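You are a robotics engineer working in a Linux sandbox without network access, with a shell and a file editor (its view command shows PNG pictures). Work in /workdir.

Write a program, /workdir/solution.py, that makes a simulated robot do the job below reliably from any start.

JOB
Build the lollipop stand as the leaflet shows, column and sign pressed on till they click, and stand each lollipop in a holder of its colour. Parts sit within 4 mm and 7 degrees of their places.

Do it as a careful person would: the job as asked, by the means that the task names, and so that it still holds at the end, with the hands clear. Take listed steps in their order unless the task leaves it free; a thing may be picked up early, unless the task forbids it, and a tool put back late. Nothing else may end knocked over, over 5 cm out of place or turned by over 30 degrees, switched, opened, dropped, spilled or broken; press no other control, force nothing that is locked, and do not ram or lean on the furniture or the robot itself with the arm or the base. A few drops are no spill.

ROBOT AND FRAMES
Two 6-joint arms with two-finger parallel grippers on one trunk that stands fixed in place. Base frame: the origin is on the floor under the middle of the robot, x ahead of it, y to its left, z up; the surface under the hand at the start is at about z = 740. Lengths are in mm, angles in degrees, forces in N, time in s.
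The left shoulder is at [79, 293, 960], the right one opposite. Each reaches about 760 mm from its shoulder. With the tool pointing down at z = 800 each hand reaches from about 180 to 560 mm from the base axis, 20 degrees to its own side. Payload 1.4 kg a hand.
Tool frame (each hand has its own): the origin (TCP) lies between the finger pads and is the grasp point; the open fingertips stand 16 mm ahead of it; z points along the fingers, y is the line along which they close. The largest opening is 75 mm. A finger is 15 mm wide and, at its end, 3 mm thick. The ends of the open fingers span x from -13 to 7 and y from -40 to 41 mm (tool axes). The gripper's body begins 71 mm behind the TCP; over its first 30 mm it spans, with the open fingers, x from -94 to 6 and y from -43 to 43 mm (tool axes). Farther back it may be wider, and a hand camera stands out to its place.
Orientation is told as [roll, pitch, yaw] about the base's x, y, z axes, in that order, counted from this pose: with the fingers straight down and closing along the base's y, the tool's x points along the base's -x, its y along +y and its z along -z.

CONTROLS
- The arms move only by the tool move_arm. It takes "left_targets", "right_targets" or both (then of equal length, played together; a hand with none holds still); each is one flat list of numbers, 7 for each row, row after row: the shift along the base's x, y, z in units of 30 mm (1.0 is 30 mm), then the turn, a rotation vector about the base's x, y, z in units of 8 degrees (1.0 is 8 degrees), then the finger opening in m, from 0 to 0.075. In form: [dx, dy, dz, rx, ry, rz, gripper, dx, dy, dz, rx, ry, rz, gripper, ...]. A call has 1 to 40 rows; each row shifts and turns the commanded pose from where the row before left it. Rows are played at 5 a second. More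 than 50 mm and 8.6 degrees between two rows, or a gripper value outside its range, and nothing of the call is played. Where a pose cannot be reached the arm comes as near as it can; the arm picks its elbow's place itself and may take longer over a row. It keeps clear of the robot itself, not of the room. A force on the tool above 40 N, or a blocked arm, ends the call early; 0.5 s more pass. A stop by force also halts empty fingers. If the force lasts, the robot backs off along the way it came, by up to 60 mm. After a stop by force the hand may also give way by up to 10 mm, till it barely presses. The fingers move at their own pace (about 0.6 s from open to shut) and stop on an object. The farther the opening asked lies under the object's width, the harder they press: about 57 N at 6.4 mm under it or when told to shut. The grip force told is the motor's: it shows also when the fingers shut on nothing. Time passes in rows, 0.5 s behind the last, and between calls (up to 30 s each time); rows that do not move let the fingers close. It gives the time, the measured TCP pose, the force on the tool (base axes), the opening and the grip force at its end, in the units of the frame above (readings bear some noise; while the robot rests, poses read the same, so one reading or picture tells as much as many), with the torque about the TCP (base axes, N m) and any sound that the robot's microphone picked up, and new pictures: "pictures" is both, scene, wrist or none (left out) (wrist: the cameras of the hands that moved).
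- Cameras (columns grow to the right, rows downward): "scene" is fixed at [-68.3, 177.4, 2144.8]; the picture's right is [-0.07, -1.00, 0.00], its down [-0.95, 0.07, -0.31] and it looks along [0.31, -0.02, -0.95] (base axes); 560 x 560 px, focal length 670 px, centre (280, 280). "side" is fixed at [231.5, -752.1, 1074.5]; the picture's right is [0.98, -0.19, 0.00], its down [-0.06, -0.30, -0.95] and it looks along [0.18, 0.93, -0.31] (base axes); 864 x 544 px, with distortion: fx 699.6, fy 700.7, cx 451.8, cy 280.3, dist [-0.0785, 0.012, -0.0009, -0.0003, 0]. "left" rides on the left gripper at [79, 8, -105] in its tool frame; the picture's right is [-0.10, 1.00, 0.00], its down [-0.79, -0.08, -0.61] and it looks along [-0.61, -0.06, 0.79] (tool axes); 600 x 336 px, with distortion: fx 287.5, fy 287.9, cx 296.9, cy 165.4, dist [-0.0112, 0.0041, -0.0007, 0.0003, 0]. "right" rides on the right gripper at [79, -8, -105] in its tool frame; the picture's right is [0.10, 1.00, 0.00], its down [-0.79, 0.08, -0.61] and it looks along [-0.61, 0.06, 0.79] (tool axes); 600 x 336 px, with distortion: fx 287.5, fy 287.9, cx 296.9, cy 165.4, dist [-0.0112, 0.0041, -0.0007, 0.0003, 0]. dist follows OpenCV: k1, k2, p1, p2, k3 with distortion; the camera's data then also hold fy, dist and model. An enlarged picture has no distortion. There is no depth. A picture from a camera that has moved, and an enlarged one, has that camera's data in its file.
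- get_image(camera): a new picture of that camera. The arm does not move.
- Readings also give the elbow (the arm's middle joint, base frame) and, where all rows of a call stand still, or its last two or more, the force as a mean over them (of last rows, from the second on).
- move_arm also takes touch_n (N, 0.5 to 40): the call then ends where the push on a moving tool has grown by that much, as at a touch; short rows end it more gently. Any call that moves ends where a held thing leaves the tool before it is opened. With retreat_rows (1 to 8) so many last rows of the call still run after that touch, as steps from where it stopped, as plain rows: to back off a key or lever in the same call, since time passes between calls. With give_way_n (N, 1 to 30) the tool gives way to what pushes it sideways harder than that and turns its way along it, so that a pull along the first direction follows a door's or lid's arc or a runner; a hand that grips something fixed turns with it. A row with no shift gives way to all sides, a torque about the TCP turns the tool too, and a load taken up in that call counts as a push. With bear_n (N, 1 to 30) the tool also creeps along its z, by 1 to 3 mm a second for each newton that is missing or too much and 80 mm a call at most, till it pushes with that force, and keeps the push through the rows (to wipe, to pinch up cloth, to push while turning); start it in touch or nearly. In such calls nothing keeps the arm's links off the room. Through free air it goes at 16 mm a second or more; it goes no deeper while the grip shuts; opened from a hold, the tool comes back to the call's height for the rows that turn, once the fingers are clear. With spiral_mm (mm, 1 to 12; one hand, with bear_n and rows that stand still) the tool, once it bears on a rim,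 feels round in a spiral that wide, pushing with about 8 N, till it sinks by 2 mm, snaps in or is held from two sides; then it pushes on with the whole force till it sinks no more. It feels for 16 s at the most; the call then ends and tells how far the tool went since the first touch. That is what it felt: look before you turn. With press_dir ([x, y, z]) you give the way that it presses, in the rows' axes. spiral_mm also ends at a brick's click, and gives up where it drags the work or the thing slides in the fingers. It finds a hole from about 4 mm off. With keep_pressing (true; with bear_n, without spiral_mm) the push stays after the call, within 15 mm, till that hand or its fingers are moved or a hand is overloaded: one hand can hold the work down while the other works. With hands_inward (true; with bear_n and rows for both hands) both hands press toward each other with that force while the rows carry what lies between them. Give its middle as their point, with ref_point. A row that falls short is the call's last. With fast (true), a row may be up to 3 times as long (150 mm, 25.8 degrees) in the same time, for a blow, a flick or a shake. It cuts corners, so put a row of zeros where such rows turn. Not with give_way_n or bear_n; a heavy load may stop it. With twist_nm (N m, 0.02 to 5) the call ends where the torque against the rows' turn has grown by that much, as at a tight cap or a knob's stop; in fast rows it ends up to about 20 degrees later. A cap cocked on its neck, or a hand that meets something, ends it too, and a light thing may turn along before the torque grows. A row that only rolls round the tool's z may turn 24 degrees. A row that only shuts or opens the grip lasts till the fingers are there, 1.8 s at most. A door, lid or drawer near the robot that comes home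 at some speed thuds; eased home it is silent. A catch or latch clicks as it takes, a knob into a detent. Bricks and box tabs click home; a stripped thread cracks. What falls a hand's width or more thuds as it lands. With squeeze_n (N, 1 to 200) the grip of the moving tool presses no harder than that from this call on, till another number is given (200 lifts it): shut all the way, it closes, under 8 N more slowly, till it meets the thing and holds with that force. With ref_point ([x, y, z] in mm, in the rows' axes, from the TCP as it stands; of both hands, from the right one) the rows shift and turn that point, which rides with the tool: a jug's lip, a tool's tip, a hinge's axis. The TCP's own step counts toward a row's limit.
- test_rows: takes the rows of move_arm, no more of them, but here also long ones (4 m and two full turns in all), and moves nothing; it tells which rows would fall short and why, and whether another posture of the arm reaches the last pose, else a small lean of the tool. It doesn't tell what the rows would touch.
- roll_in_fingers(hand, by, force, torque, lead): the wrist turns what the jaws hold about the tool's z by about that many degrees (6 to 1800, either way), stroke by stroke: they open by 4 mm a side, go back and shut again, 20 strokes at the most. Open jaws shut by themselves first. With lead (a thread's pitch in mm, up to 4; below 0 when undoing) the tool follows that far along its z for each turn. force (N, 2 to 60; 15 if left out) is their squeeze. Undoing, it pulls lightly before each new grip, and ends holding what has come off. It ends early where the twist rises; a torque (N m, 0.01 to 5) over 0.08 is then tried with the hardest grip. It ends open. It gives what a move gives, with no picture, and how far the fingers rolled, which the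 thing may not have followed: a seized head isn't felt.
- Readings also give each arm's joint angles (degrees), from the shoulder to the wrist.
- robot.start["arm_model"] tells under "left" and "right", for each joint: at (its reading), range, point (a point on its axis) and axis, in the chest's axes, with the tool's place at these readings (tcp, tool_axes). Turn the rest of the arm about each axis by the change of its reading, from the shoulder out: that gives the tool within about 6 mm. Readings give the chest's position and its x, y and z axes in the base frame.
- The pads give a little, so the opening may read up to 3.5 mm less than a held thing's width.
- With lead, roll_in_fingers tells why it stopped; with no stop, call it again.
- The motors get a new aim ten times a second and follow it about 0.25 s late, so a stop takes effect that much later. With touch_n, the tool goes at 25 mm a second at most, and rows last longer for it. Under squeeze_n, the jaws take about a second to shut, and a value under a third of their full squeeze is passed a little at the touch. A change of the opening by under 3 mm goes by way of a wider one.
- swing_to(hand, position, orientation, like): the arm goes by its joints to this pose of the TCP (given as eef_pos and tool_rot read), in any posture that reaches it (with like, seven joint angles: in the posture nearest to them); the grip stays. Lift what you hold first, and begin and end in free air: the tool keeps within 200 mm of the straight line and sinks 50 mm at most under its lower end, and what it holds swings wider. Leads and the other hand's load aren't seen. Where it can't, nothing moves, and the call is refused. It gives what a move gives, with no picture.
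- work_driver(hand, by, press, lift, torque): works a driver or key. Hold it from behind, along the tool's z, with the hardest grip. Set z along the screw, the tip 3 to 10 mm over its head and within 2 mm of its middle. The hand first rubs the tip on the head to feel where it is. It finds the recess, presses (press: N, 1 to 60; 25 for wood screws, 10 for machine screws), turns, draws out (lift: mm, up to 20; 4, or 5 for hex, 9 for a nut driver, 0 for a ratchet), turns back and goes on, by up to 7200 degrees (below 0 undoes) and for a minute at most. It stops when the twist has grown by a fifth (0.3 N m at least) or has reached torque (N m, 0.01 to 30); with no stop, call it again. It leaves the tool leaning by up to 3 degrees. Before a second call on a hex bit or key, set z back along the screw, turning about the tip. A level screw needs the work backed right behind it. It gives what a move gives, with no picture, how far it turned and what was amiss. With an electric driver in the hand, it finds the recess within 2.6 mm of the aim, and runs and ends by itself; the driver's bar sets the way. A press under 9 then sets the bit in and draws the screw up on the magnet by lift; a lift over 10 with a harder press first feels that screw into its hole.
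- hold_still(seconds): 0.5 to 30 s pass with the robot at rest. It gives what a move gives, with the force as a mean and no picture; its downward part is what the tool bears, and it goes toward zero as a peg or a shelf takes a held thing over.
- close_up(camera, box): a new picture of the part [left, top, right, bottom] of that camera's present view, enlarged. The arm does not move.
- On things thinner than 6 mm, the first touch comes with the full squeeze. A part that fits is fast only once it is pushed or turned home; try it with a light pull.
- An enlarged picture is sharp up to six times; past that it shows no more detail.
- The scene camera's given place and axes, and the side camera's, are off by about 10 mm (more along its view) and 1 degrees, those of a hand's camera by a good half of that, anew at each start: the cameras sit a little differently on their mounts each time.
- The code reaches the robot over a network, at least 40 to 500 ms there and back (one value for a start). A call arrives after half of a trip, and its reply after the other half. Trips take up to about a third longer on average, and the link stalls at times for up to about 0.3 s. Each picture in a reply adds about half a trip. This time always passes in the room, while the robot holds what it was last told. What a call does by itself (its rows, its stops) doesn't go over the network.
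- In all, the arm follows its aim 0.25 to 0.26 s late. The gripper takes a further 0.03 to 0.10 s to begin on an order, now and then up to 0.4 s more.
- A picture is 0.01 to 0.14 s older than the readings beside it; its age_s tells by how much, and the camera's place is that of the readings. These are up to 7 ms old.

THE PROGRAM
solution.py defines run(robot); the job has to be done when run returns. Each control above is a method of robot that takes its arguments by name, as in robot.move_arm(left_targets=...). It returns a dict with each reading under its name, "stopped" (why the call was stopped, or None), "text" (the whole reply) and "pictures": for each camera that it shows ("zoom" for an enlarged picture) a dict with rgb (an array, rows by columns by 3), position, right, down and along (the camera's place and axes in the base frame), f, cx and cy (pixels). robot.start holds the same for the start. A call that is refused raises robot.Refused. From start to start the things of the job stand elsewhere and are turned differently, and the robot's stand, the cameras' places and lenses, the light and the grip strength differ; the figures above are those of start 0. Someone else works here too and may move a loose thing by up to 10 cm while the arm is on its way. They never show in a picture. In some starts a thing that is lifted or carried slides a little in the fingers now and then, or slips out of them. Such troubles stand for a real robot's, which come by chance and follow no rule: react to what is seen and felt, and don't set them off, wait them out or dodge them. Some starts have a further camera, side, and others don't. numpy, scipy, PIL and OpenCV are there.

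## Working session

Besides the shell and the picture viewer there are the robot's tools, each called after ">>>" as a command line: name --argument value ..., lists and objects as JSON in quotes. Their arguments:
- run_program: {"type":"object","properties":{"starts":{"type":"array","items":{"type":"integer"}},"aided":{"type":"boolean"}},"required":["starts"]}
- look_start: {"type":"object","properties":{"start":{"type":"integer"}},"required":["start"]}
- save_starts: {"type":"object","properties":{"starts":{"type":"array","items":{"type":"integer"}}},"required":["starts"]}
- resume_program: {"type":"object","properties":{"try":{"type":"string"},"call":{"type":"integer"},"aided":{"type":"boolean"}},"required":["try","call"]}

Start 0 reads:
clock: 0.0
left_eef_pos: [349.2, 186.9, 961.0]
left_tool_rot: [0.2, -0.4, 0.0]
left_wrist_force: [-0.1, 0.9, -0.2]
left_torque: [0.01, -0.01, 0.02]
left_opening: 75.0
left_grip_force: 0.1
left_joint angles: [18.9, 17.3, 0.0, 88.8, 73.6, 90.3, 18.9]
left_elbow: [150.5, 269.5, 1211.6]
right_eef_pos: [322.7, -87.1, 961.2]
right_tool_rot: [-0.2, -0.4, 0.3]
right_wrist_force: [0.1, -0.4, -0.5]
right_torque: [0.0, 0.0, 0.01]
right_opening: 74.8
right_grip_force: 0.0
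right_joint angles: [35.0, 22.4, 0.0, 81.9, 75.5, 90.4, 34.7]
right_elbow: [157.2, -230.7, 1205.7]
chest position: [0.2, 0.1, 960.0]
chest axes: [[1.0, 0.0004, 0.0], [-0.0004, 1.0, 0.0], [0.0, 0.0, 1.0]]
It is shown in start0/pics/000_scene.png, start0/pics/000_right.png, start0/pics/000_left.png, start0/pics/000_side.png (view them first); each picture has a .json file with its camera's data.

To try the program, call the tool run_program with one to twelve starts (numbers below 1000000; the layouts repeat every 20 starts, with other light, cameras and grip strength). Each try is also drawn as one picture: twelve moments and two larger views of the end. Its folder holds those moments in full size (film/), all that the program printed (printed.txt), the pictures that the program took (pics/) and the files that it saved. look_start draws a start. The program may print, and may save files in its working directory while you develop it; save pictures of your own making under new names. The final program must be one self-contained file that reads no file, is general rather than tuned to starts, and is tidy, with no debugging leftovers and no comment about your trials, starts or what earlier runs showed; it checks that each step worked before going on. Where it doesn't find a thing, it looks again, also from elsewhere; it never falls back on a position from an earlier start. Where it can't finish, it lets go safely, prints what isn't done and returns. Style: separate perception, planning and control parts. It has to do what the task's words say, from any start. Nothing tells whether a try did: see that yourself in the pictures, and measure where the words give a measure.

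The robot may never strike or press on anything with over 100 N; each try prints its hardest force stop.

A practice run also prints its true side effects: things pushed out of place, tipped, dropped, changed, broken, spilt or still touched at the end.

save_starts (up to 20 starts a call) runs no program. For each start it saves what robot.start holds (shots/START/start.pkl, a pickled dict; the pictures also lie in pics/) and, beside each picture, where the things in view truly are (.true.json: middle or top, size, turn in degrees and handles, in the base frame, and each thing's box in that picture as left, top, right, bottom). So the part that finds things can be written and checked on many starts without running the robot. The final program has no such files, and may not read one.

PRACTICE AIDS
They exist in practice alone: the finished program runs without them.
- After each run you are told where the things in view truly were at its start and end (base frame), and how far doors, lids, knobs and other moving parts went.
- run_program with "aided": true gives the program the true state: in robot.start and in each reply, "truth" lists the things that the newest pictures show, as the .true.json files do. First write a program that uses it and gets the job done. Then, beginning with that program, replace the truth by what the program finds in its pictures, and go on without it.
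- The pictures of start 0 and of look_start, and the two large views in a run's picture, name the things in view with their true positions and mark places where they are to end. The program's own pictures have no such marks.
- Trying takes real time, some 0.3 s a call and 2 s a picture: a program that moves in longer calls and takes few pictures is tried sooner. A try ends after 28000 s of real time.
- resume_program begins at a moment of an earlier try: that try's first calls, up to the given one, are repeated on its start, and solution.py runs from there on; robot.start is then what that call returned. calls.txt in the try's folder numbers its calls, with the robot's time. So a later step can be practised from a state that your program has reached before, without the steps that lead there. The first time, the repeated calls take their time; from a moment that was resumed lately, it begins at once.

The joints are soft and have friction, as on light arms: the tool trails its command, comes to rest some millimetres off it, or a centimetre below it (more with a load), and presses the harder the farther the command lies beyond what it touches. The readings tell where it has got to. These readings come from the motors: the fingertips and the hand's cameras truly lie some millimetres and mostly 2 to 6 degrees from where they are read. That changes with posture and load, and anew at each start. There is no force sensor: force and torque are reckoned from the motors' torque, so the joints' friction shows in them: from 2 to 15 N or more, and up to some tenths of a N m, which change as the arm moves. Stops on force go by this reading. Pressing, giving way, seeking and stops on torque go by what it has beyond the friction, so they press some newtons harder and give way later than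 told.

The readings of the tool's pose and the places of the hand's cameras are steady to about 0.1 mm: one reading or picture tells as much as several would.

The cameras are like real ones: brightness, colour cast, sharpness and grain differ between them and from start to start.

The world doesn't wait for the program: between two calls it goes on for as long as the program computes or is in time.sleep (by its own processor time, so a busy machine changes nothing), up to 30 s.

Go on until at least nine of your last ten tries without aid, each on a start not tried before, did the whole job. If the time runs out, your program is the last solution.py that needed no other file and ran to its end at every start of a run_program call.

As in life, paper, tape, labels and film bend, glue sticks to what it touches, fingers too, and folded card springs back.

```bash
cd /workdir; ls -laR . | head -50; for f in start0/pics/*.json; do echo $f; cat $f; echo; done; nproc; free -g; python3 -c "import sys, numpy, scipy, cv2, PIL; print(sys.version, numpy.__version__, scipy.__version__, cv2.__version__, PIL.__version__)"
```

```text
.:
total 16
drwxr-xr-x  4 agent agent 4096 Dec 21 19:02 .
drwxr-xr-x 22 root  root  4096 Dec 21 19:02 ..
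drwxr-xr-x  2 agent agent 4096 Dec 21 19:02 pics
drwxr-xr-x  3 agent agent 4096 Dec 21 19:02 start0

./pics:
total 8
drwxr-xr-x 2 agent agent 4096 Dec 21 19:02 .
drwxr-xr-x 4 agent agent 4096 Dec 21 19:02 ..

./start0:
total 12
drwxr-xr-x 3 agent agent 4096 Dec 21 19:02 .
drwxr-xr-x 4 agent agent 4096 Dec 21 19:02 ..
drwxr-xr-x 2 agent agent 4096 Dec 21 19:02 pics

./start0/pics:
total 1504
drwxr-xr-x 2 agent agent   4096 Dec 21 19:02 .
drwxr-xr-x 3 agent agent   4096 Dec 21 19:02 ..
-rw-r--r-- 1 agent agent    275 Jan  1  1970 000_left.json
-rw-r--r-- 1 agent agent 265416 Jan  1  1970 000_left.png
-rw-r--r-- 1 agent agent    276 Jan  1  1970 000_right.json
-rw-r--r-- 1 agent agent 254904 Jan  1  1970 000_right.png
-rw-r--r-- 1 agent agent    196 Jan  1  1970 000_scene.json
-rw-r--r-- 1 agent agent 392604 Jan  1  1970 000_scene.png
-rw-r--r-- 1 agent agent    275 Jan  1  1970 000_side.json
-rw-r--r-- 1 agent agent 596241 Jan  1  1970 000_side.png
start0/pics/000_left.json
{"position": [270.2, 194.0, 1066.1], "right": [0.0963, 0.9953, 0.0038], "down": [0.7822, -0.0781, 0.6182], "along": [0.6155, -0.0566, -0.786], "f": 287.5, "cx": 296.9, "cy": 165.4, "fy": 287.9, "dist": [-0.0112, 0.0041, -0.0007, 0.0003, 0], "model": "radial", "age_s": 0.038}
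start0/pics/000_right.json
{"position": [242.9, -94.0, 1065.2], "right": [-0.1033, 0.9946, -0.0053], "down": [0.7819, 0.0845, 0.6177], "along": [0.6147, 0.0596, -0.7865], "f": 287.5, "cx": 296.9, "cy": 165.4, "fy": 287.9, "dist": [-0.0112, 0.0041, -0.0007, 0.0003, 0], "model": "radial", "age_s": 0.019}
start0/pics/000_scene.json
{"position": [-68.3, 177.4, 2144.8], "right": [-0.0741, -0.9973, 0.0], "down": [-0.9479, 0.0704, -0.3108], "along": [0.3099, -0.023, -0.9505], "f": 669.6, "cx": 280.0, "cy": 280.0, "age_s": 0.062}
start0/pics/000_side.json
{"position": [231.5, -752.1, 1074.5], "right": [0.9814, -0.192, 0.0], "down": [-0.0587, -0.3001, -0.9521], "along": [0.1828, 0.9344, -0.3057], "f": 699.6, "cx": 451.8, "cy": 280.3, "fy": 700.7, "dist": [-0.0785, 0.012, -0.0009, -0.0003, 0], "model": "radial", "age_s": 0.059}
2
               total        used        free      shared  buff/cache   available
Mem:               3           0           3           0           0           3
Swap:              0           0           0
3.13.15 (main, Aug  5 2026, 12:25:43) [GCC 15.3.0] 2.3.5 1.16.1 4.12.0 12.3.0
```

View /workdir/start0/pics/000_scene.png

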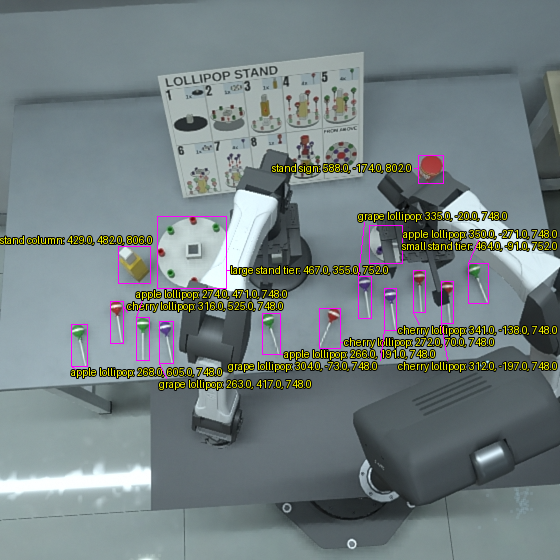

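View /workdir/start0/pics/000_right.png

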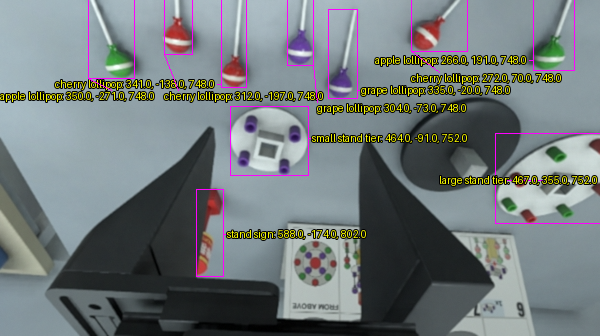

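View /workdir/start0/pics/000_left.png

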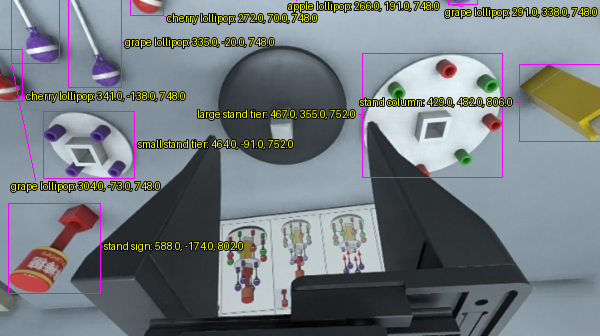

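View /workdir/start0/pics/000_side.png

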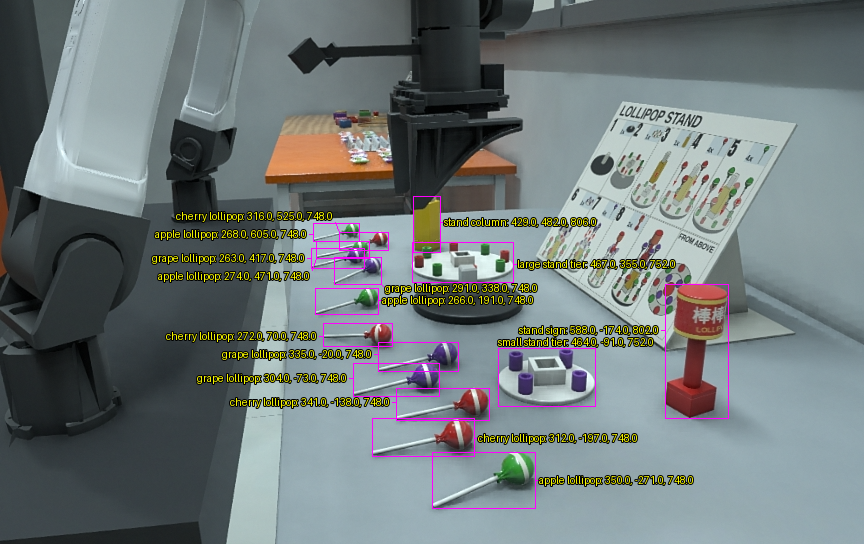

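>>> save_starts --starts '[0,1,2,3,4,5,6,7,8,9,10,11,12,13,14,15,16,17,18,19]'

```text
shots/0: start.pkl, pics/000_scene.true.json, pics/000_right.true.json, pics/000_left.true.json, pics/000_side.true.json
shots/1: start.pkl, pics/000_scene.true.json, pics/000_right.true.json, pics/000_left.true.json, pics/000_side.true.json
shots/2: start.pkl, pics/000_scene.true.json, pics/000_right.true.json, pics/000_left.true.json, pics/000_side.true.json
shots/3: start.pkl, pics/000_scene.true.json, pics/000_right.true.json, pics/000_left.true.json, pics/000_side.true.json
shots/4: start.pkl, pics/000_scene.true.json, pics/000_right.true.json, pics/000_left.true.json, pics/000_side.true.json
shots/5: start.pkl, pics/000_scene.true.json, pics/000_right.true.json, pics/000_left.true.json, pics/000_side.true.json
shots/6: start.pkl, pics/000_scene.true.json, pics/000_right.true.json, pics/000_left.true.json, pics/000_side.true.json
shots/7: start.pkl, pics/000_scene.true.json, pics/000_right.true.json, pics/000_left.true.json, pics/000_side.true.json
shots/8: start.pkl, pics/000_scene.true.json, pics/000_right.true.json, pics/000_left.true.json, pics/000_side.true.json
shots/9: start.pkl, pics/000_scene.true.json, pics/000_right.true.json, pics/000_left.true.json, pics/000_side.true.json
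shots/10: start.pkl, pics/000_scene.true.json, pics/000_right.true.json, pics/000_left.true.json, pics/000_side.true.json
shots/11: start.pkl, pics/000_scene.true.json, pics/000_right.true.json, pics/000_left.true.json, pics/000_side.true.json
shots/12: start.pkl, pics/000_scene.true.json, pics/000_right.true.json, pics/000_left.true.json, pics/000_side.true.json
shots/13: start.pkl, pics/000_scene.true.json, pics/000_right.true.json, pics/000_left.true.json, pics/000_side.true.json
shots/14: start.pkl, pics/000_scene.true.json, pics/000_right.true.json, pics/000_left.true.json, pics/000_side.true.json
shots/15: start.pkl, pics/000_scene.true.json, pics/000_right.true.json, pics/000_left.true.json, pics/000_side.true.json
shots/16: start.pkl, pics/000_scene.true.json, pics/000_right.true.json, pics/000_left.true.json, pics/000_side.true.json
shots/17: start.pkl, pics/000_scene.true.json, pics/000_right.true.json, pics/000_left.true.json, pics/000_side.true.json
shots/18: start.pkl, pics/000_scene.true.json, pics/000_right.true.json, pics/000_left.true.json, pics/000_side.true.json
shots/19: start.pkl, pics/000_scene.true.json, pics/000_right.true.json, pics/000_left.true.json, pics/000_side.true.json
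```

```bash
cd /workdir; ls shots/0 shots/0/pics; cat shots/0/pics/000_scene.true.json; echo; python3 -c "
import pickle
d=pickle.load(open('shots/0/start.pkl','rb'))
for k,v in d.items():
    if k=='pictures':
        for c,p in v.items():
            print(c,{a:(b if a!='rgb' else b.shape) for a,b in p.items()})
    else: print(k,':',v)
"
```

```text
shots/0:
pics
start.pkl

shots/0/pics:
000_left.json
000_left.png
000_left.true.json
000_right.json
000_right.png
000_right.true.json
000_scene.json
000_scene.png
000_scene.true.json
000_side.json
000_side.png
000_side.true.json
{"time_s": 0.0, "things": [{"name": "large stand tier", "centre": [467.0, 355.0, 752.0], "size": [170.0, 170.0, 24.0], "yaw": -90.0, "tilt": 0, "foot_top_z": [740.0, 764.0], "box": [157, 216, 226, 288]}, {"name": "small stand tier", "centre": [464.0, -91.0, 752.0], "size": [104.0, 104.0, 24.0], "yaw": 174.0, "tilt": 0, "foot_top_z": [740.0, 764.0], "box": [369, 225, 402, 263]}, {"name": "cherry lollipop", "centre": [341.0, -138.0, 748.0], "size": [25.0, 25.0, 93.0], "yaw": -92.0, "tilt": 82, "foot_top_z": [729.0, 767.0], "box": [413, 270, 425, 312]}, {"name": "apple lollipop", "centre": [266.0, 191.0, 748.0], "size": [25.0, 25.0, 93.0], "yaw": -76.0, "tilt": 82, "foot_top_z": [729.0, 767.0], "box": [262, 313, 280, 354]}, {"name": "cherry lollipop", "centre": [316.0, 525.0, 748.0], "size": [25.0, 25.0, 93.0], "yaw": -82.0, "tilt": 82, "foot_top_z": [729.0, 767.0], "box": [110, 301, 123, 343]}, {"name": "apple lollipop", "centre": [268.0, 605.0, 748.0], "size": [25.0, 25.0, 93.0], "yaw": -78.0, "tilt": 82, "foot_top_z": [729.0, 767.0], "box": [71, 324, 87, 366]}, {"name": "cherry lollipop", "centre": [272.0, 70.0, 748.0], "size": [25.0, 25.0, 93.0], "yaw": -118.0, "tilt": 82, "foot_top_z": [729.0,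 767.0], "box": [319, 308, 340, 348]}, {"name": "apple lollipop", "centre": [274.0, 471.0, 748.0], "size": [25.0, 25.0, 93.0], "yaw": -91.0, "tilt": 82, "foot_top_z": [729.0, 767.0], "box": [136, 317, 149, 360]}, {"name": "cherry lollipop", "centre": [312.0, -197.0, 748.0], "size": [25.0, 25.0, 93.0], "yaw": -91.0, "tilt": 82, "foot_top_z": [729.0, 767.0], "box": [441, 281, 453, 323]}, {"name": "apple lollipop", "centre": [350.0, -271.0, 748.0], "size": [25.0, 25.0, 93.0], "yaw": -74.0, "tilt": 82, "foot_top_z": [729.0, 767.0], "box": [468, 263, 488, 303]}, {"name": "grape lollipop", "centre": [304.0, -73.0, 748.0], "size": [25.0, 25.0, 93.0], "yaw": -87.0, "tilt": 82, "foot_top_z": [729.0, 767.0], "box": [384, 288, 396, 330]}, {"name": "grape lollipop", "centre": [291.0, 338.0, 748.0], "size": [25.0, 25.0, 93.0], "yaw": -56.0, "tilt": 82, "foot_top_z": [729.0, 767.0]}, {"name": "grape lollipop", "centre": [335.0, -20.0, 748.0], "size": [25.0, 25.0, 93.0], "yaw": -87.0, "tilt": 82, "foot_top_z": [729.0, 767.0], "box": [358, 276, 371, 318]}, {"name": "grape lollipop", "centre": [263.0, 417.0, 748.0], "size": [25.0, 25.0, 93.0], "yaw": -81.0, "tilt": 82, "foot_top_z": [729.0, 767.0], "box": [159, 321, 173, 363]}, {"name": "stand column", "centre": [429.0, 482.0, 806.0], "size": [34.0, 34.0, 132.0], "yaw": 46.0, "tilt": 0, "foot_top_z": [740.0, 872.0], "box": [118, 246, 150, 283]}, {"name": "stand sign", "centre": [588.0, -174.0, 802.0], "size": [46.0, 46.0, 124.0], "yaw": 106.0, "tilt": 0, "foot_top_z": [740.0, 864.0], "box": [418, 155, 443, 183]}]}
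stopped : None
text : clock: 0.0
left_eef_pos: [349.2, 186.9, 961.0]
left_tool_rot: [0.2, -0.4, 0.0]
left_wrist_force: [-0.1, 0.9, -0.2]
left_torque: [0.01, -0.01, 0.02]
left_opening: 75.0
left_grip_force: 0.1
left_joint angles: [18.9, 17.3, 0.0, 88.8, 73.6, 90.3, 18.9]
left_elbow: [150.5, 269.5, 1211.6]
right_eef_pos: [322.7, -87.1, 961.2]
right_tool_rot: [-0.2, -0.4, 0.3]
right_wrist_force: [0.1, -0.4, -0.5]
right_torque: [0.0, 0.0, 0.01]
right_opening: 74.8
right_grip_force: 0.0
right_joint angles: [35.0, 22.4, 0.0, 81.9, 75.5, 90.4, 34.7]
right_elbow: [157.2, -230.7, 1205.7]
chest position: [0.2, 0.1, 960.0]
chest axes: [[1.0, 0.0004, 0.0], [-0.0004, 1.0, 0.0], [0.0, 0.0, 1.0]]
clock : 0.0
left_eef_pos : [349.2, 186.9, 961.0]
left_tool_rot : [0.2, -0.4, 0.0]
left_wrist_force : [-0.1, 0.9, -0.2]
left_torque : [0.01, -0.01, 0.02]
left_opening : 75.0
left_grip_force : 0.1
left_joint angles : [18.9, 17.3, 0.0, 88.8, 73.6, 90.3, 18.9]
left_elbow : [150.5, 269.5, 1211.6]
right_eef_pos : [322.7, -87.1, 961.2]
right_tool_rot : [-0.2, -0.4, 0.3]
right_wrist_force : [0.1, -0.4, -0.5]
right_torque : [0.0, 0.0, 0.01]
right_opening : 74.8
right_grip_force : 0.0
right_joint angles : [35.0, 22.4, 0.0, 81.9, 75.5, 90.4, 34.7]
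right_elbow : [157.2, -230.7, 1205.7]
chest position : [0.2, 0.1, 960.0]
chest axes : [[1.0, 0.0004, 0.0], [-0.0004, 1.0, 0.0], [0.0, 0.0, 1.0]]
scene {'position': array([ -68.3,  177.4, 2144.8]), 'right': array([-0.0741, -0.9973,  0.    ]), 'down': array([-0.9479,  0.0704, -0.3108]), 'along': array([ 0.3099, -0.023 , -0.9505]), 'f': 669.6, 'cx': 280.0, 'cy': 280.0, 'age_s': 0.062, 'rgb': (560, 560, 3)}
right {'position': array([ 242.9,  -94. , 1065.2]), 'right': array([-0.1033,  0.9946, -0.0053]), 'down': array([0.7819, 0.0845, 0.6177]), 'along': array([ 0.6147,  0.0596, -0.7865]), 'f': 287.5, 'cx': 296.9, 'cy': 165.4, 'fy': 287.9, 'dist': array([-0.0112,  0.0041, -0.0007,  0.0003,  0.    ]), 'model': 'radial', 'age_s': 0.019, 'rgb': (336, 600, 3)}
left {'position': array([ 270.2,  194. , 1066.1]), 'right': array([0.0963, 0.9953, 0.0038]), 'down': array([ 0.7822, -0.0781,  0.6182]), 'along': array([ 0.6155, -0.0566, -0.786 ]), 'f': 287.5, 'cx': 296.9, 'cy': 165.4, 'fy': 287.9, 'dist': array([-0.0112,  0.0041, -0.0007,  0.0003,  0.    ]), 'model': 'radial', 'age_s': 0.038, 'rgb': (336, 600, 3)}
side {'position': array([ 231.5, -752.1, 1074.5]), 'right': array([ 0.9814, -0.192 ,  0.    ]), 'down': array([-0.0587, -0.3001, -0.9521]), 'along': array([ 0.1828,  0.9344, -0.3057]), 'f': 699.6, 'cx': 451.8, 'cy': 280.3, 'fy': 700.7, 'dist': array([-0.0785,  0.012 , -0.0009, -0.0003,  0.    ]), 'model': 'radial', 'age_s': 0.059, 'rgb': (544, 864, 3)}
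arm_model : {'left': {'at': [18.94, 17.31, 0.0, 88.79, 73.6, 90.35, 18.93], 'range': [[-148.0, 173.0], [-88.0, 118.0], [0.0, 0.0], [2.0, 175.0], [-88.0, 88.0], [2.0, 178.0], [-118.0, 118.0]], 'point': [[60.0, 300.0, -40.9], [78.9, 293.5, 0.0], [78.9, 293.5, 0.0], [153.2, 268.0, 252.0], [391.6, 186.2, 241.7], [429.3, 173.2, 167.9], [392.2, 186.2, 132.4]], 'axis': [[0.0, 0.0, -1.0], [0.3246, 0.9458, 0.0], [0.0, 0.0, 0.0], [0.3246, 0.9458, 0.0], [0.3246, 0.9458, 0.0], [0.9458, -0.3246, 0.0052], [-0.0069, -0.0041, 1.0]], 'slides': [False, False, False, False, False, False, False], 'tcp': [349.1, 186.8, 1.1], 'tool_axes': [[-1.0, 0.0003, -0.0069], [0.0002, 1.0, 0.0041], [0.0069, 0.0041, -1.0]]}, 'right': {'at': [34.98, 22.38, 0.0, 81.94, 75.48, 90.38, 34.7], 'range': [[-148.0, 173.0], [-88.0, 118.0], [0.0, 0.0], [2.0, 175.0], [-88.0, 88.0], [2.0, 178.0], [-118.0, 118.0]], 'point': [[60.0, -300.0, -40.9], [76.4, -288.5, 0.0], [76.4, -288.5, 0.0], [158.7, -230.9, 244.1], [365.4, -86.3, 241.7], [398.0, -63.5, 167.8], [365.9, -86.3, 132.4]], 'axis': [[0.0, 0.0, 1.0], [-0.5732, 0.8194, 0.0], [0.0, 0.0, 0.0], [-0.5732, 0.8194, 0.0], [-0.5732, 0.8194, 0.0], [-0.8194, -0.5732, -0.0035], [0.0067, -0.0035, -1.0]], 'slides': [False, False, False, False, False, False, False], 'tcp': [322.7, -87.0, 1.1], 'tool_axes': [[-1.0, -0.0048, -0.0067], [-0.0048, 1.0, -0.0035], [0.0067, -0.0035, -1.0]]}}
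```

```bash
cd /workdir; mkdir -p dev view; cat > dev/sum.py <<'E'
import pickle, json, glob, numpy as np, cv2
for s in range(20):
    d=pickle.load(open(f'shots/{s}/start.pkl','rb'))
    th={}
    T=json.load(open(f'shots/{s}/pics/000_scene.true.json'))['things']
    print('START',s,list(d['pictures']), d['left_eef_pos'], d['right_eef_pos'], d['chest position'], d['chest axes'][0], 'scene', d['pictures']['scene']['position'], d['pictures']['scene']['f'])
    for t in T:
        if 'lollipop' not in t['name']: print('   ',t['name'],t['centre'],t['size'],t['yaw'],t['tilt'])
    L=sorted([t for t in T if 'lollipop' in t['name']],key=lambda t:t['centre'][1])
    print('    ',len(L),' '.join(f"{t['name'][0]}({t['centre'][0]:.0f},{t['centre'][1]:.0f},{t['yaw']:.0f})" for t in L))
E
python3 dev/sum.py
```

```text
START 0 ['scene', 'right', 'left', 'side'] [349.2, 186.9, 961.0] [322.7, -87.1, 961.2] [0.2, 0.1, 960.0] [1.0, 0.0004, 0.0] scene [ -68.3  177.4 2144.8] 669.6
    large stand tier [467.0, 355.0, 752.0] [170.0, 170.0, 24.0] -90.0 0
    small stand tier [464.0, -91.0, 752.0] [104.0, 104.0, 24.0] 174.0 0
    stand column [429.0, 482.0, 806.0] [34.0, 34.0, 132.0] 46.0 0
    stand sign [588.0, -174.0, 802.0] [46.0, 46.0, 124.0] 106.0 0
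     12 a(350,-271,-74) c(312,-197,-91) c(341,-138,-92) g(304,-73,-87) g(335,-20,-87) c(272,70,-118) a(266,191,-76) g(291,338,-56) g(263,417,-81) a(274,471,-91) c(316,525,-82) a(268,605,-78)
START 1 ['scene', 'right', 'left', 'side'] [302.5, 141.5, 961.1] [306.4, -130.0, 984.4] [-0.1, 0.1, 960.1] [1.0, 0.0, 0.0] scene [ 662.8  145.4 1826.4] 485.3
    large stand tier [525.0, 375.0, 752.0] [170.0, 170.0, 24.0] 28.0 0
    small stand tier [594.0, 146.0, 752.0] [104.0, 104.0, 24.0] 9.0 0
    stand column [432.0, 533.0, 806.0] [34.0, 34.0, 132.0] 159.0 0
    stand sign [429.0, -324.0, 802.0] [46.0, 46.0, 124.0] -76.0 0
     12 a(307,-353,-58) c(289,-255,-88) c(319,-173,-94) g(273,-111,-86) g(388,-40,-104) c(257,27,-95) a(264,147,-131) g(270,238,-103) g(342,351,-104) a(291,420,-87) c(337,474,-81) a(303,548,-123)
START 2 ['scene', 'right', 'left', 'side'] [294.9, 155.3, 1004.1] [308.3, -123.6, 960.9] [0.1, 0.0, 960.2] [1.0, 0.0, 0.0] scene [ 651.   133.9 1810.8] 472.5
    large stand tier [517.0, 324.0, 752.0] [170.0, 170.0, 24.0] -89.0 0
    small stand tier [682.0, -147.0, 752.0] [104.0, 104.0, 24.0] 74.0 0
    stand column [526.0, 528.0, 806.0] [34.0, 34.0, 132.0] 146.0 0
    stand sign [544.0, -196.0, 802.0] [46.0, 46.0, 124.0] 112.0 0
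     12 a(478,-316,-95) c(303,-247,-88) c(401,-192,-89) g(370,-123,-119) c(484,-91,-111) g(365,-32,-125) a(337,178,-122) g(315,283,-49) g(366,363,-81) a(355,419,-91) a(475,445,-82) c(345,489,-87)
START 3 ['scene', 'right', 'left', 'side'] [254.4, 104.1, 1012.6] [294.1, -155.4, 1010.2] [-0.1, -0.0, 959.9] [1.0, 0.0, 0.0] scene [ 587.4    6.7 1870.4] 428.4
    large stand tier [553.0, 335.0, 752.0] [170.0, 170.0, 24.0] 178.0 0
    small stand tier [577.0, -103.0, 752.0] [104.0, 104.0, 24.0] -142.0 0
    stand column [560.0, 488.0, 806.0] [34.0, 34.0, 132.0] 78.0 0
    stand sign [594.0, -329.0, 802.0] [46.0, 46.0, 124.0] -152.0 0
     12 a(407,-353,-84) c(347,-256,-94) c(379,-188,-98) g(404,-112,-89) g(420,-29,-81) c(311,38,-67) a(341,147,-82) g(328,301,-80) g(374,373,-89) a(364,422,-98) c(393,475,-92) a(408,583,-125)
START 4 ['scene', 'right', 'left', 'side'] [266.7, 56.6, 961.7] [301.0, -143.1, 985.6] [0.1, -0.0, 959.9] [1.0, 0.0, 0.0] scene [ 585.4  189.5 1834.5] 584.5
    large stand tier [424.0, 280.0, 752.0] [170.0, 170.0, 24.0] -101.0 0
    small stand tier [429.0, -172.0, 752.0] [104.0, 104.0, 24.0] 60.0 0
    stand column [510.0, 473.0, 806.0] [34.0, 34.0, 132.0] -110.0 0
    stand sign [432.0, -323.0, 802.0] [46.0, 46.0, 124.0] -147.0 0
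     12 a(252,-401,-100) c(308,-285,-99) c(229,-231,-88) g(217,-182,-84) g(378,-45,-95) c(217,-32,-59) a(214,152,-122) g(244,253,-73) g(240,313,-90) a(215,367,-97) c(239,423,-98) a(387,440,-96)
START 5 ['scene', 'right', 'left', 'side'] [266.7, 48.7, 990.8] [347.3, -248.5, 961.0] [0.1, 0.1, 959.9] [1.0, 0.0, 0.0] scene [ 703.7  113.5 1809.2] 490.5
    large stand tier [536.0, 246.0, 752.0] [170.0, 170.0, 24.0] -88.0 0
    small stand tier [518.0, -182.0, 752.0] [104.0, 104.0, 24.0] -6.0 0
    stand column [541.0, 405.0, 806.0] [34.0, 34.0, 132.0] -30.0 0
    stand sign [523.0, -452.0, 802.0] [46.0, 46.0, 124.0] 114.0 0
     12 a(346,-381,-75) c(446,-305,-92) c(313,-273,-86) g(369,-208,-94) g(356,-161,-91) c(330,2,-101) a(356,148,-97) g(334,212,-84) g(341,265,-91) a(349,312,-90) c(399,371,-92) a(367,449,-95)
START 6 ['scene', 'right', 'left', 'side'] [312.2, 358.9, 958.1] [304.7, -403.2, 960.9] [0.0, -0.0, 960.1] [1.0, 0.0, 0.0] scene [ 570.9  190.6 1827.6] 572.3
    large stand tier [455.0, 192.0, 752.0] [170.0, 170.0, 24.0] -170.0 0
    small stand tier [484.0, -229.0, 752.0] [104.0, 104.0, 24.0] 143.0 0
    stand column [365.0, 340.0, 806.0] [34.0, 34.0, 132.0] -82.0 0
    stand sign [197.0, -550.0, 802.0] [46.0, 46.0, 124.0] 114.0 0
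     12 a(375,-478,-101) c(336,-345,-91) c(204,-342,-96) g(275,-273,-99) g(252,-216,-79) c(207,-133,-59) a(278,100,-95) g(235,160,-87) g(276,210,-87) a(249,267,-80) c(239,327,-100) a(384,415,-60)
START 7 ['scene', 'right', 'left', 'side'] [283.4, 435.1, 959.0] [297.4, -151.2, 985.9] [-0.1, -0.1, 960.2] [1.0, 0.0, 0.0] scene [ 196.    96.2 1837.9] 457.6
    large stand tier [607.0, 304.0, 752.0] [170.0, 170.0, 24.0] -112.0 0
    small stand tier [582.0, -157.0, 752.0] [104.0, 104.0, 24.0] 68.0 0
    stand column [583.0, 511.0, 806.0] [34.0, 34.0, 132.0] -6.0 0
    stand sign [583.0, -385.0, 802.0] [46.0, 46.0, 124.0] -113.0 0
     12 a(487,-401,-114) c(428,-296,-76) c(375,-230,-85) g(417,-160,-80) g(431,-105,-95) c(376,-43,-92) a(393,90,-85) g(428,206,-108) g(389,308,-59) a(359,378,-94) c(390,437,-94) a(365,499,-78)
START 8 ['scene', 'right', 'left', 'side'] [275.2, 574.8, 962.0] [270.6, -41.8, 961.1] [0.1, 0.1, 960.0] [1.0, 0.0004, 0.0] scene [ 231.   119.9 1878. ] 465.3
    large stand tier [513.0, 572.0, 752.0] [170.0, 170.0, 24.0] 80.0 0
    small stand tier [464.0, -47.0, 752.0] [104.0, 104.0, 24.0] -52.0 0
    stand column [277.0, 657.0, 806.0] [34.0, 34.0, 132.0] -63.0 0
    stand sign [451.0, -303.0, 802.0] [46.0, 46.0, 124.0] -165.0 0
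     12 a(348,-282,-64) c(273,-168,-62) c(424,-159,-96) g(259,-84,-116) g(319,14,-81) c(284,119,-111) a(289,274,-80) g(409,380,-119) g(291,386,-77) a(252,473,-85) c(292,538,-87) a(316,604,-92)
START 9 ['scene', 'right', 'left', 'side'] [311.0, 243.2, 1012.7] [261.2, -82.7, 985.9] [0.1, -0.1, 960.0] [1.0, 0.0, 0.0] scene [  17.5  413.  2163.6] 647.7
    large stand tier [517.0, 543.0, 752.0] [170.0, 170.0, 24.0] 115.0 0
    small stand tier [231.0, 134.0, 752.0] [104.0, 104.0, 24.0] -5.0 0
    stand column [234.0, 626.0, 806.0] [34.0, 34.0, 132.0] -150.0 0
    stand sign [529.0, -236.0, 802.0] [46.0, 46.0, 124.0] 151.0 0
     12 a(259,-234,-90) c(388,-212,-57) g(269,-110,-96) c(383,-82,-76) g(380,8,-96) c(221,10,-103) a(275,242,-71) g(360,319,-67) g(225,321,-103) a(260,419,-99) c(312,477,-79) a(331,564,-80)
START 10 ['scene', 'right', 'left', 'side'] [351.1, 181.3, 961.4] [303.2, -138.6, 961.0] [-0.0, 0.1, 960.0] [1.0, 0.0004, 0.0] scene [  62.6  246.8 2182.8] 666.9
    large stand tier [497.0, 353.0, 752.0] [170.0, 170.0, 24.0] -100.0 0
    small stand tier [476.0, -47.0, 752.0] [104.0, 104.0, 24.0] -17.0 0
    stand column [600.0, 520.0, 806.0] [34.0, 34.0, 132.0] 101.0 0
    stand sign [525.0, -285.0, 802.0] [46.0, 46.0, 124.0] -167.0 0
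     12 a(384,-340,-64) c(317,-251,-97) c(357,-183,-84) g(322,-111,-85) g(343,-53,-98) c(272,7,-78) a(271,149,-95) g(270,252,-82) g(306,375,-100) a(277,428,-86) c(332,488,-87) a(279,559,-82)
START 11 ['scene', 'right', 'left', 'side'] [270.2, 45.5, 961.7] [305.4, -248.5, 1021.4] [0.0, 0.2, 959.9] [1.0, 0.0, 0.0] scene [ 703.2  -62.8 1806.4] 480.5
    large stand tier [501.0, 217.0, 752.0] [170.0, 170.0, 24.0] -94.0 0
    small stand tier [478.0, -200.0, 752.0] [104.0, 104.0, 24.0] 124.0 0
    stand column [450.0, 344.0, 806.0] [34.0, 34.0, 132.0] -83.0 0
    stand sign [476.0, -410.0, 802.0] [46.0, 46.0, 124.0] -133.0 0
     12 a(325,-437,-71) c(305,-339,-99) c(271,-283,-85) g(255,-162,-78) g(307,-102,-95) c(258,-36,-88) a(287,123,-115) g(299,197,-102) g(320,255,-84) a(336,314,-85) c(322,378,-104) a(306,483,-75)
START 12 ['scene', 'right', 'left', 'side'] [263.4, 78.0, 994.2] [302.0, -141.5, 992.2] [0.0, -0.0, 960.0] [1.0, 0.0, 0.0] scene [ 391.3   -8.  1887.7] 502.0
    large stand tier [426.0, 271.0, 752.0] [170.0, 170.0, 24.0] 3.0 0
    small stand tier [445.0, -111.0, 752.0] [104.0, 104.0, 24.0] 88.0 0
    stand column [462.0, 494.0, 806.0] [34.0, 34.0, 132.0] 57.0 0
    stand sign [394.0, -256.0, 802.0] [46.0, 46.0, 124.0] 88.0 0
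     12 a(359,-392,-63) c(217,-290,-74) c(237,-232,-89) g(267,-187,-91) g(265,-135,-84) c(274,-37,-89) a(260,207,-91) g(246,257,-93) g(213,324,-89) a(244,373,-86) c(267,426,-80) a(273,539,-126)
START 13 ['scene', 'right', 'left', 'side'] [343.2, 197.6, 960.7] [315.7, -105.6, 961.2] [0.2, -0.1, 960.0] [1.0, 0.0, 0.0] scene [ 660.7  277.9 1841.5] 493.3
    large stand tier [605.0, 388.0, 752.0] [170.0, 170.0, 24.0] 74.0 0
    small stand tier [555.0, -105.0, 752.0] [104.0, 104.0, 24.0] 95.0 0
    stand column [762.0, 427.0, 806.0] [34.0, 34.0, 132.0] 180.0 0
    stand sign [651.0, 35.0, 802.0] [46.0, 46.0, 124.0] 0.0 0
     12 a(535,-340,-93) c(446,-224,-89) c(356,-172,-87) g(435,-116,-90) g(394,-37,-95) c(358,44,-70) a(424,242,-78) g(417,308,-89) g(407,376,-88) a(353,427,-98) c(391,482,-90) a(468,574,-108)
START 14 ['scene', 'right', 'left', 'side'] [261.6, 82.5, 1016.3] [293.6, -159.5, 1005.3] [0.2, 0.2, 960.2] [1.0, 0.0, 0.0] scene [ 621.8  -81.5 2198.3] 652.9
    large stand tier [531.0, 287.0, 752.0] [170.0, 170.0, 24.0] -88.0 0
    small stand tier [584.0, -90.0, 752.0] [104.0, 104.0, 24.0] 17.0 0
    stand column [446.0, 450.0, 806.0] [34.0, 34.0, 132.0] 85.0 0
    stand sign [466.0, -147.0, 802.0] [46.0, 46.0, 124.0] -21.0 0
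     12 a(425,-378,-125) c(304,-307,-93) c(387,-223,-80) g(348,-163,-86) c(430,-45,-82) g(310,-10,-66) a(316,170,-122) g(380,261,-89) g(369,307,-90) a(350,365,-95) c(339,430,-104) a(378,527,-119)
START 15 ['scene', 'right', 'left', 'side'] [316.2, 236.8, 960.5] [283.5, -429.8, 958.1] [-0.3, 0.1, 959.8] [1.0, 0.0004, 0.0] scene [ 214.4  148.7 1910.6] 477.8
    large stand tier [526.0, 410.0, 752.0] [170.0, 170.0, 24.0] -95.0 0
    small stand tier [540.0, -19.0, 752.0] [104.0, 104.0, 24.0] 113.0 0
    stand column [478.0, 540.0, 806.0] [34.0, 34.0, 132.0] -90.0 0
    stand sign [511.0, -183.0, 802.0] [46.0, 46.0, 124.0] -164.0 0
     12 a(310,-260,-110) c(364,-180,-79) c(415,-124,-95) g(408,-55,-93) g(388,8,-100) c(328,92,-63) a(314,226,-112) g(356,295,-92) g(301,415,-83) a(362,473,-81) c(317,526,-87) a(405,621,-129)
START 16 ['scene', 'right', 'left', 'side'] [273.1, 17.3, 962.0] [272.7, -286.0, 980.6] [0.1, -0.1, 960.0] [1.0, 0.0, 0.0] scene [ 699.7 -264.  1811.3] 477.2
    large stand tier [541.0, 191.0, 752.0] [170.0, 170.0, 24.0] 124.0 0
    small stand tier [580.0, -203.0, 752.0] [104.0, 104.0, 24.0] 63.0 0
    stand column [562.0, 366.0, 806.0] [34.0, 34.0, 132.0] 160.0 0
    stand sign [475.0, -341.0, 802.0] [46.0, 46.0, 124.0] 132.0 0
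     12 a(444,-495,-60) c(372,-407,-91) c(377,-334,-83) g(368,-267,-70) g(355,-207,-86) c(413,-157,-89) a(333,-2,-95) g(327,86,-58) g(311,200,-96) a(330,261,-95) c(343,328,-105) a(345,408,-113)
START 17 ['scene', 'right', 'left', 'side'] [317.7, 97.5, 961.9] [348.3, -182.9, 960.9] [-0.2, 0.0, 959.8] [1.0, 0.0, 0.0] scene [ 185.8  211.1 1867.6] 482.4
    large stand tier [522.0, 272.0, 752.0] [170.0, 170.0, 24.0] 13.0 0
    small stand tier [462.0, -233.0, 752.0] [104.0, 104.0, 24.0] 30.0 0
    stand column [392.0, 499.0, 806.0] [34.0, 34.0, 132.0] -115.0 0
    stand sign [252.0, -29.0, 802.0] [46.0, 46.0, 124.0] -40.0 0
     12 a(434,-453,-107) c(346,-354,-95) c(301,-285,-81) g(289,-219,-102) g(257,-149,-82) c(374,-92,-95) a(290,81,-74) g(320,195,-105) g(339,278,-72) a(318,340,-90) c(290,386,-90) a(277,465,-79)
START 18 ['scene', 'right', 'left', 'side'] [268.3, 57.1, 961.1] [316.0, -236.3, 960.8] [-0.0, -0.0, 959.9] [1.0, 0.0, 0.0] scene [ 557.8  107.  2193.2] 729.4
    large stand tier [530.0, 260.0, 752.0] [170.0, 170.0, 24.0] 18.0 0
    small stand tier [484.0, -248.0, 752.0] [104.0, 104.0, 24.0] -93.0 0
    stand column [473.0, 426.0, 806.0] [34.0, 34.0, 132.0] 131.0 0
    stand sign [407.0, -386.0, 802.0] [46.0, 46.0, 124.0] -39.0 0
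     12 a(350,-453,-84) c(281,-350,-90) c(264,-281,-72) g(357,-213,-94) g(397,-134,-66) c(274,-66,-123) a(258,129,-100) g(305,205,-74) g(269,266,-89) a(331,313,-94) c(266,376,-79) a(363,444,-78)
START 19 ['scene', 'right', 'left', 'side'] [266.4, 55.1, 962.1] [316.2, -235.5, 961.0] [0.1, 0.2, 960.2] [1.0, 0.0, 0.0] scene [ 297.3  163.3 1936.7] 376.1
    large stand tier [444.0, 253.0, 752.0] [170.0, 170.0, 24.0] -80.0 0
    small stand tier [461.0, -148.0, 752.0] [104.0, 104.0, 24.0] 33.0 0
    stand column [225.0, 525.0, 806.0] [34.0, 34.0, 132.0] 143.0 0
    stand sign [410.0, -294.0, 802.0] [46.0, 46.0, 124.0] -55.0 0
     12 a(217,-416,-114) c(256,-336,-79) c(285,-274,-98) g(223,-208,-82) g(290,-108,-70) c(212,-18,-108) a(272,158,-90) g(246,209,-92) g(269,270,-93) a(255,325,-95) c(335,381,-89) a(346,485,-122)
```

```bash
cd /workdir; cat > dev/mont.py <<'E'
import pickle, numpy as np, cv2
for g in range(0,20,6):
    ims=[pickle.load(open(f'shots/{s}/start.pkl','rb'))['pictures']['scene']['rgb'] for s in range(g,min(20,g+6))]
    ims=[cv2.resize(i,(560,560)) for i in ims]
    while len(ims)<6: ims.append(ims[0]*0)
    M=np.vstack([np.hstack(ims[:3]),np.hstack(ims[3:])])
    cv2.imwrite(f'view/scenes{g}.png',M[...,::-1])
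d=pickle.load(open('shots/0/start.pkl','rb'))
im=d['pictures']['side']['rgb'][90:360,520:810]
cv2.imwrite('view/leaf_side.png',cv2.resize(im,None,fx=4,fy=4,interpolation=cv2.INTER_CUBIC)[...,::-1])
E
python3 dev/mont.py
```

```text
(no output)
```

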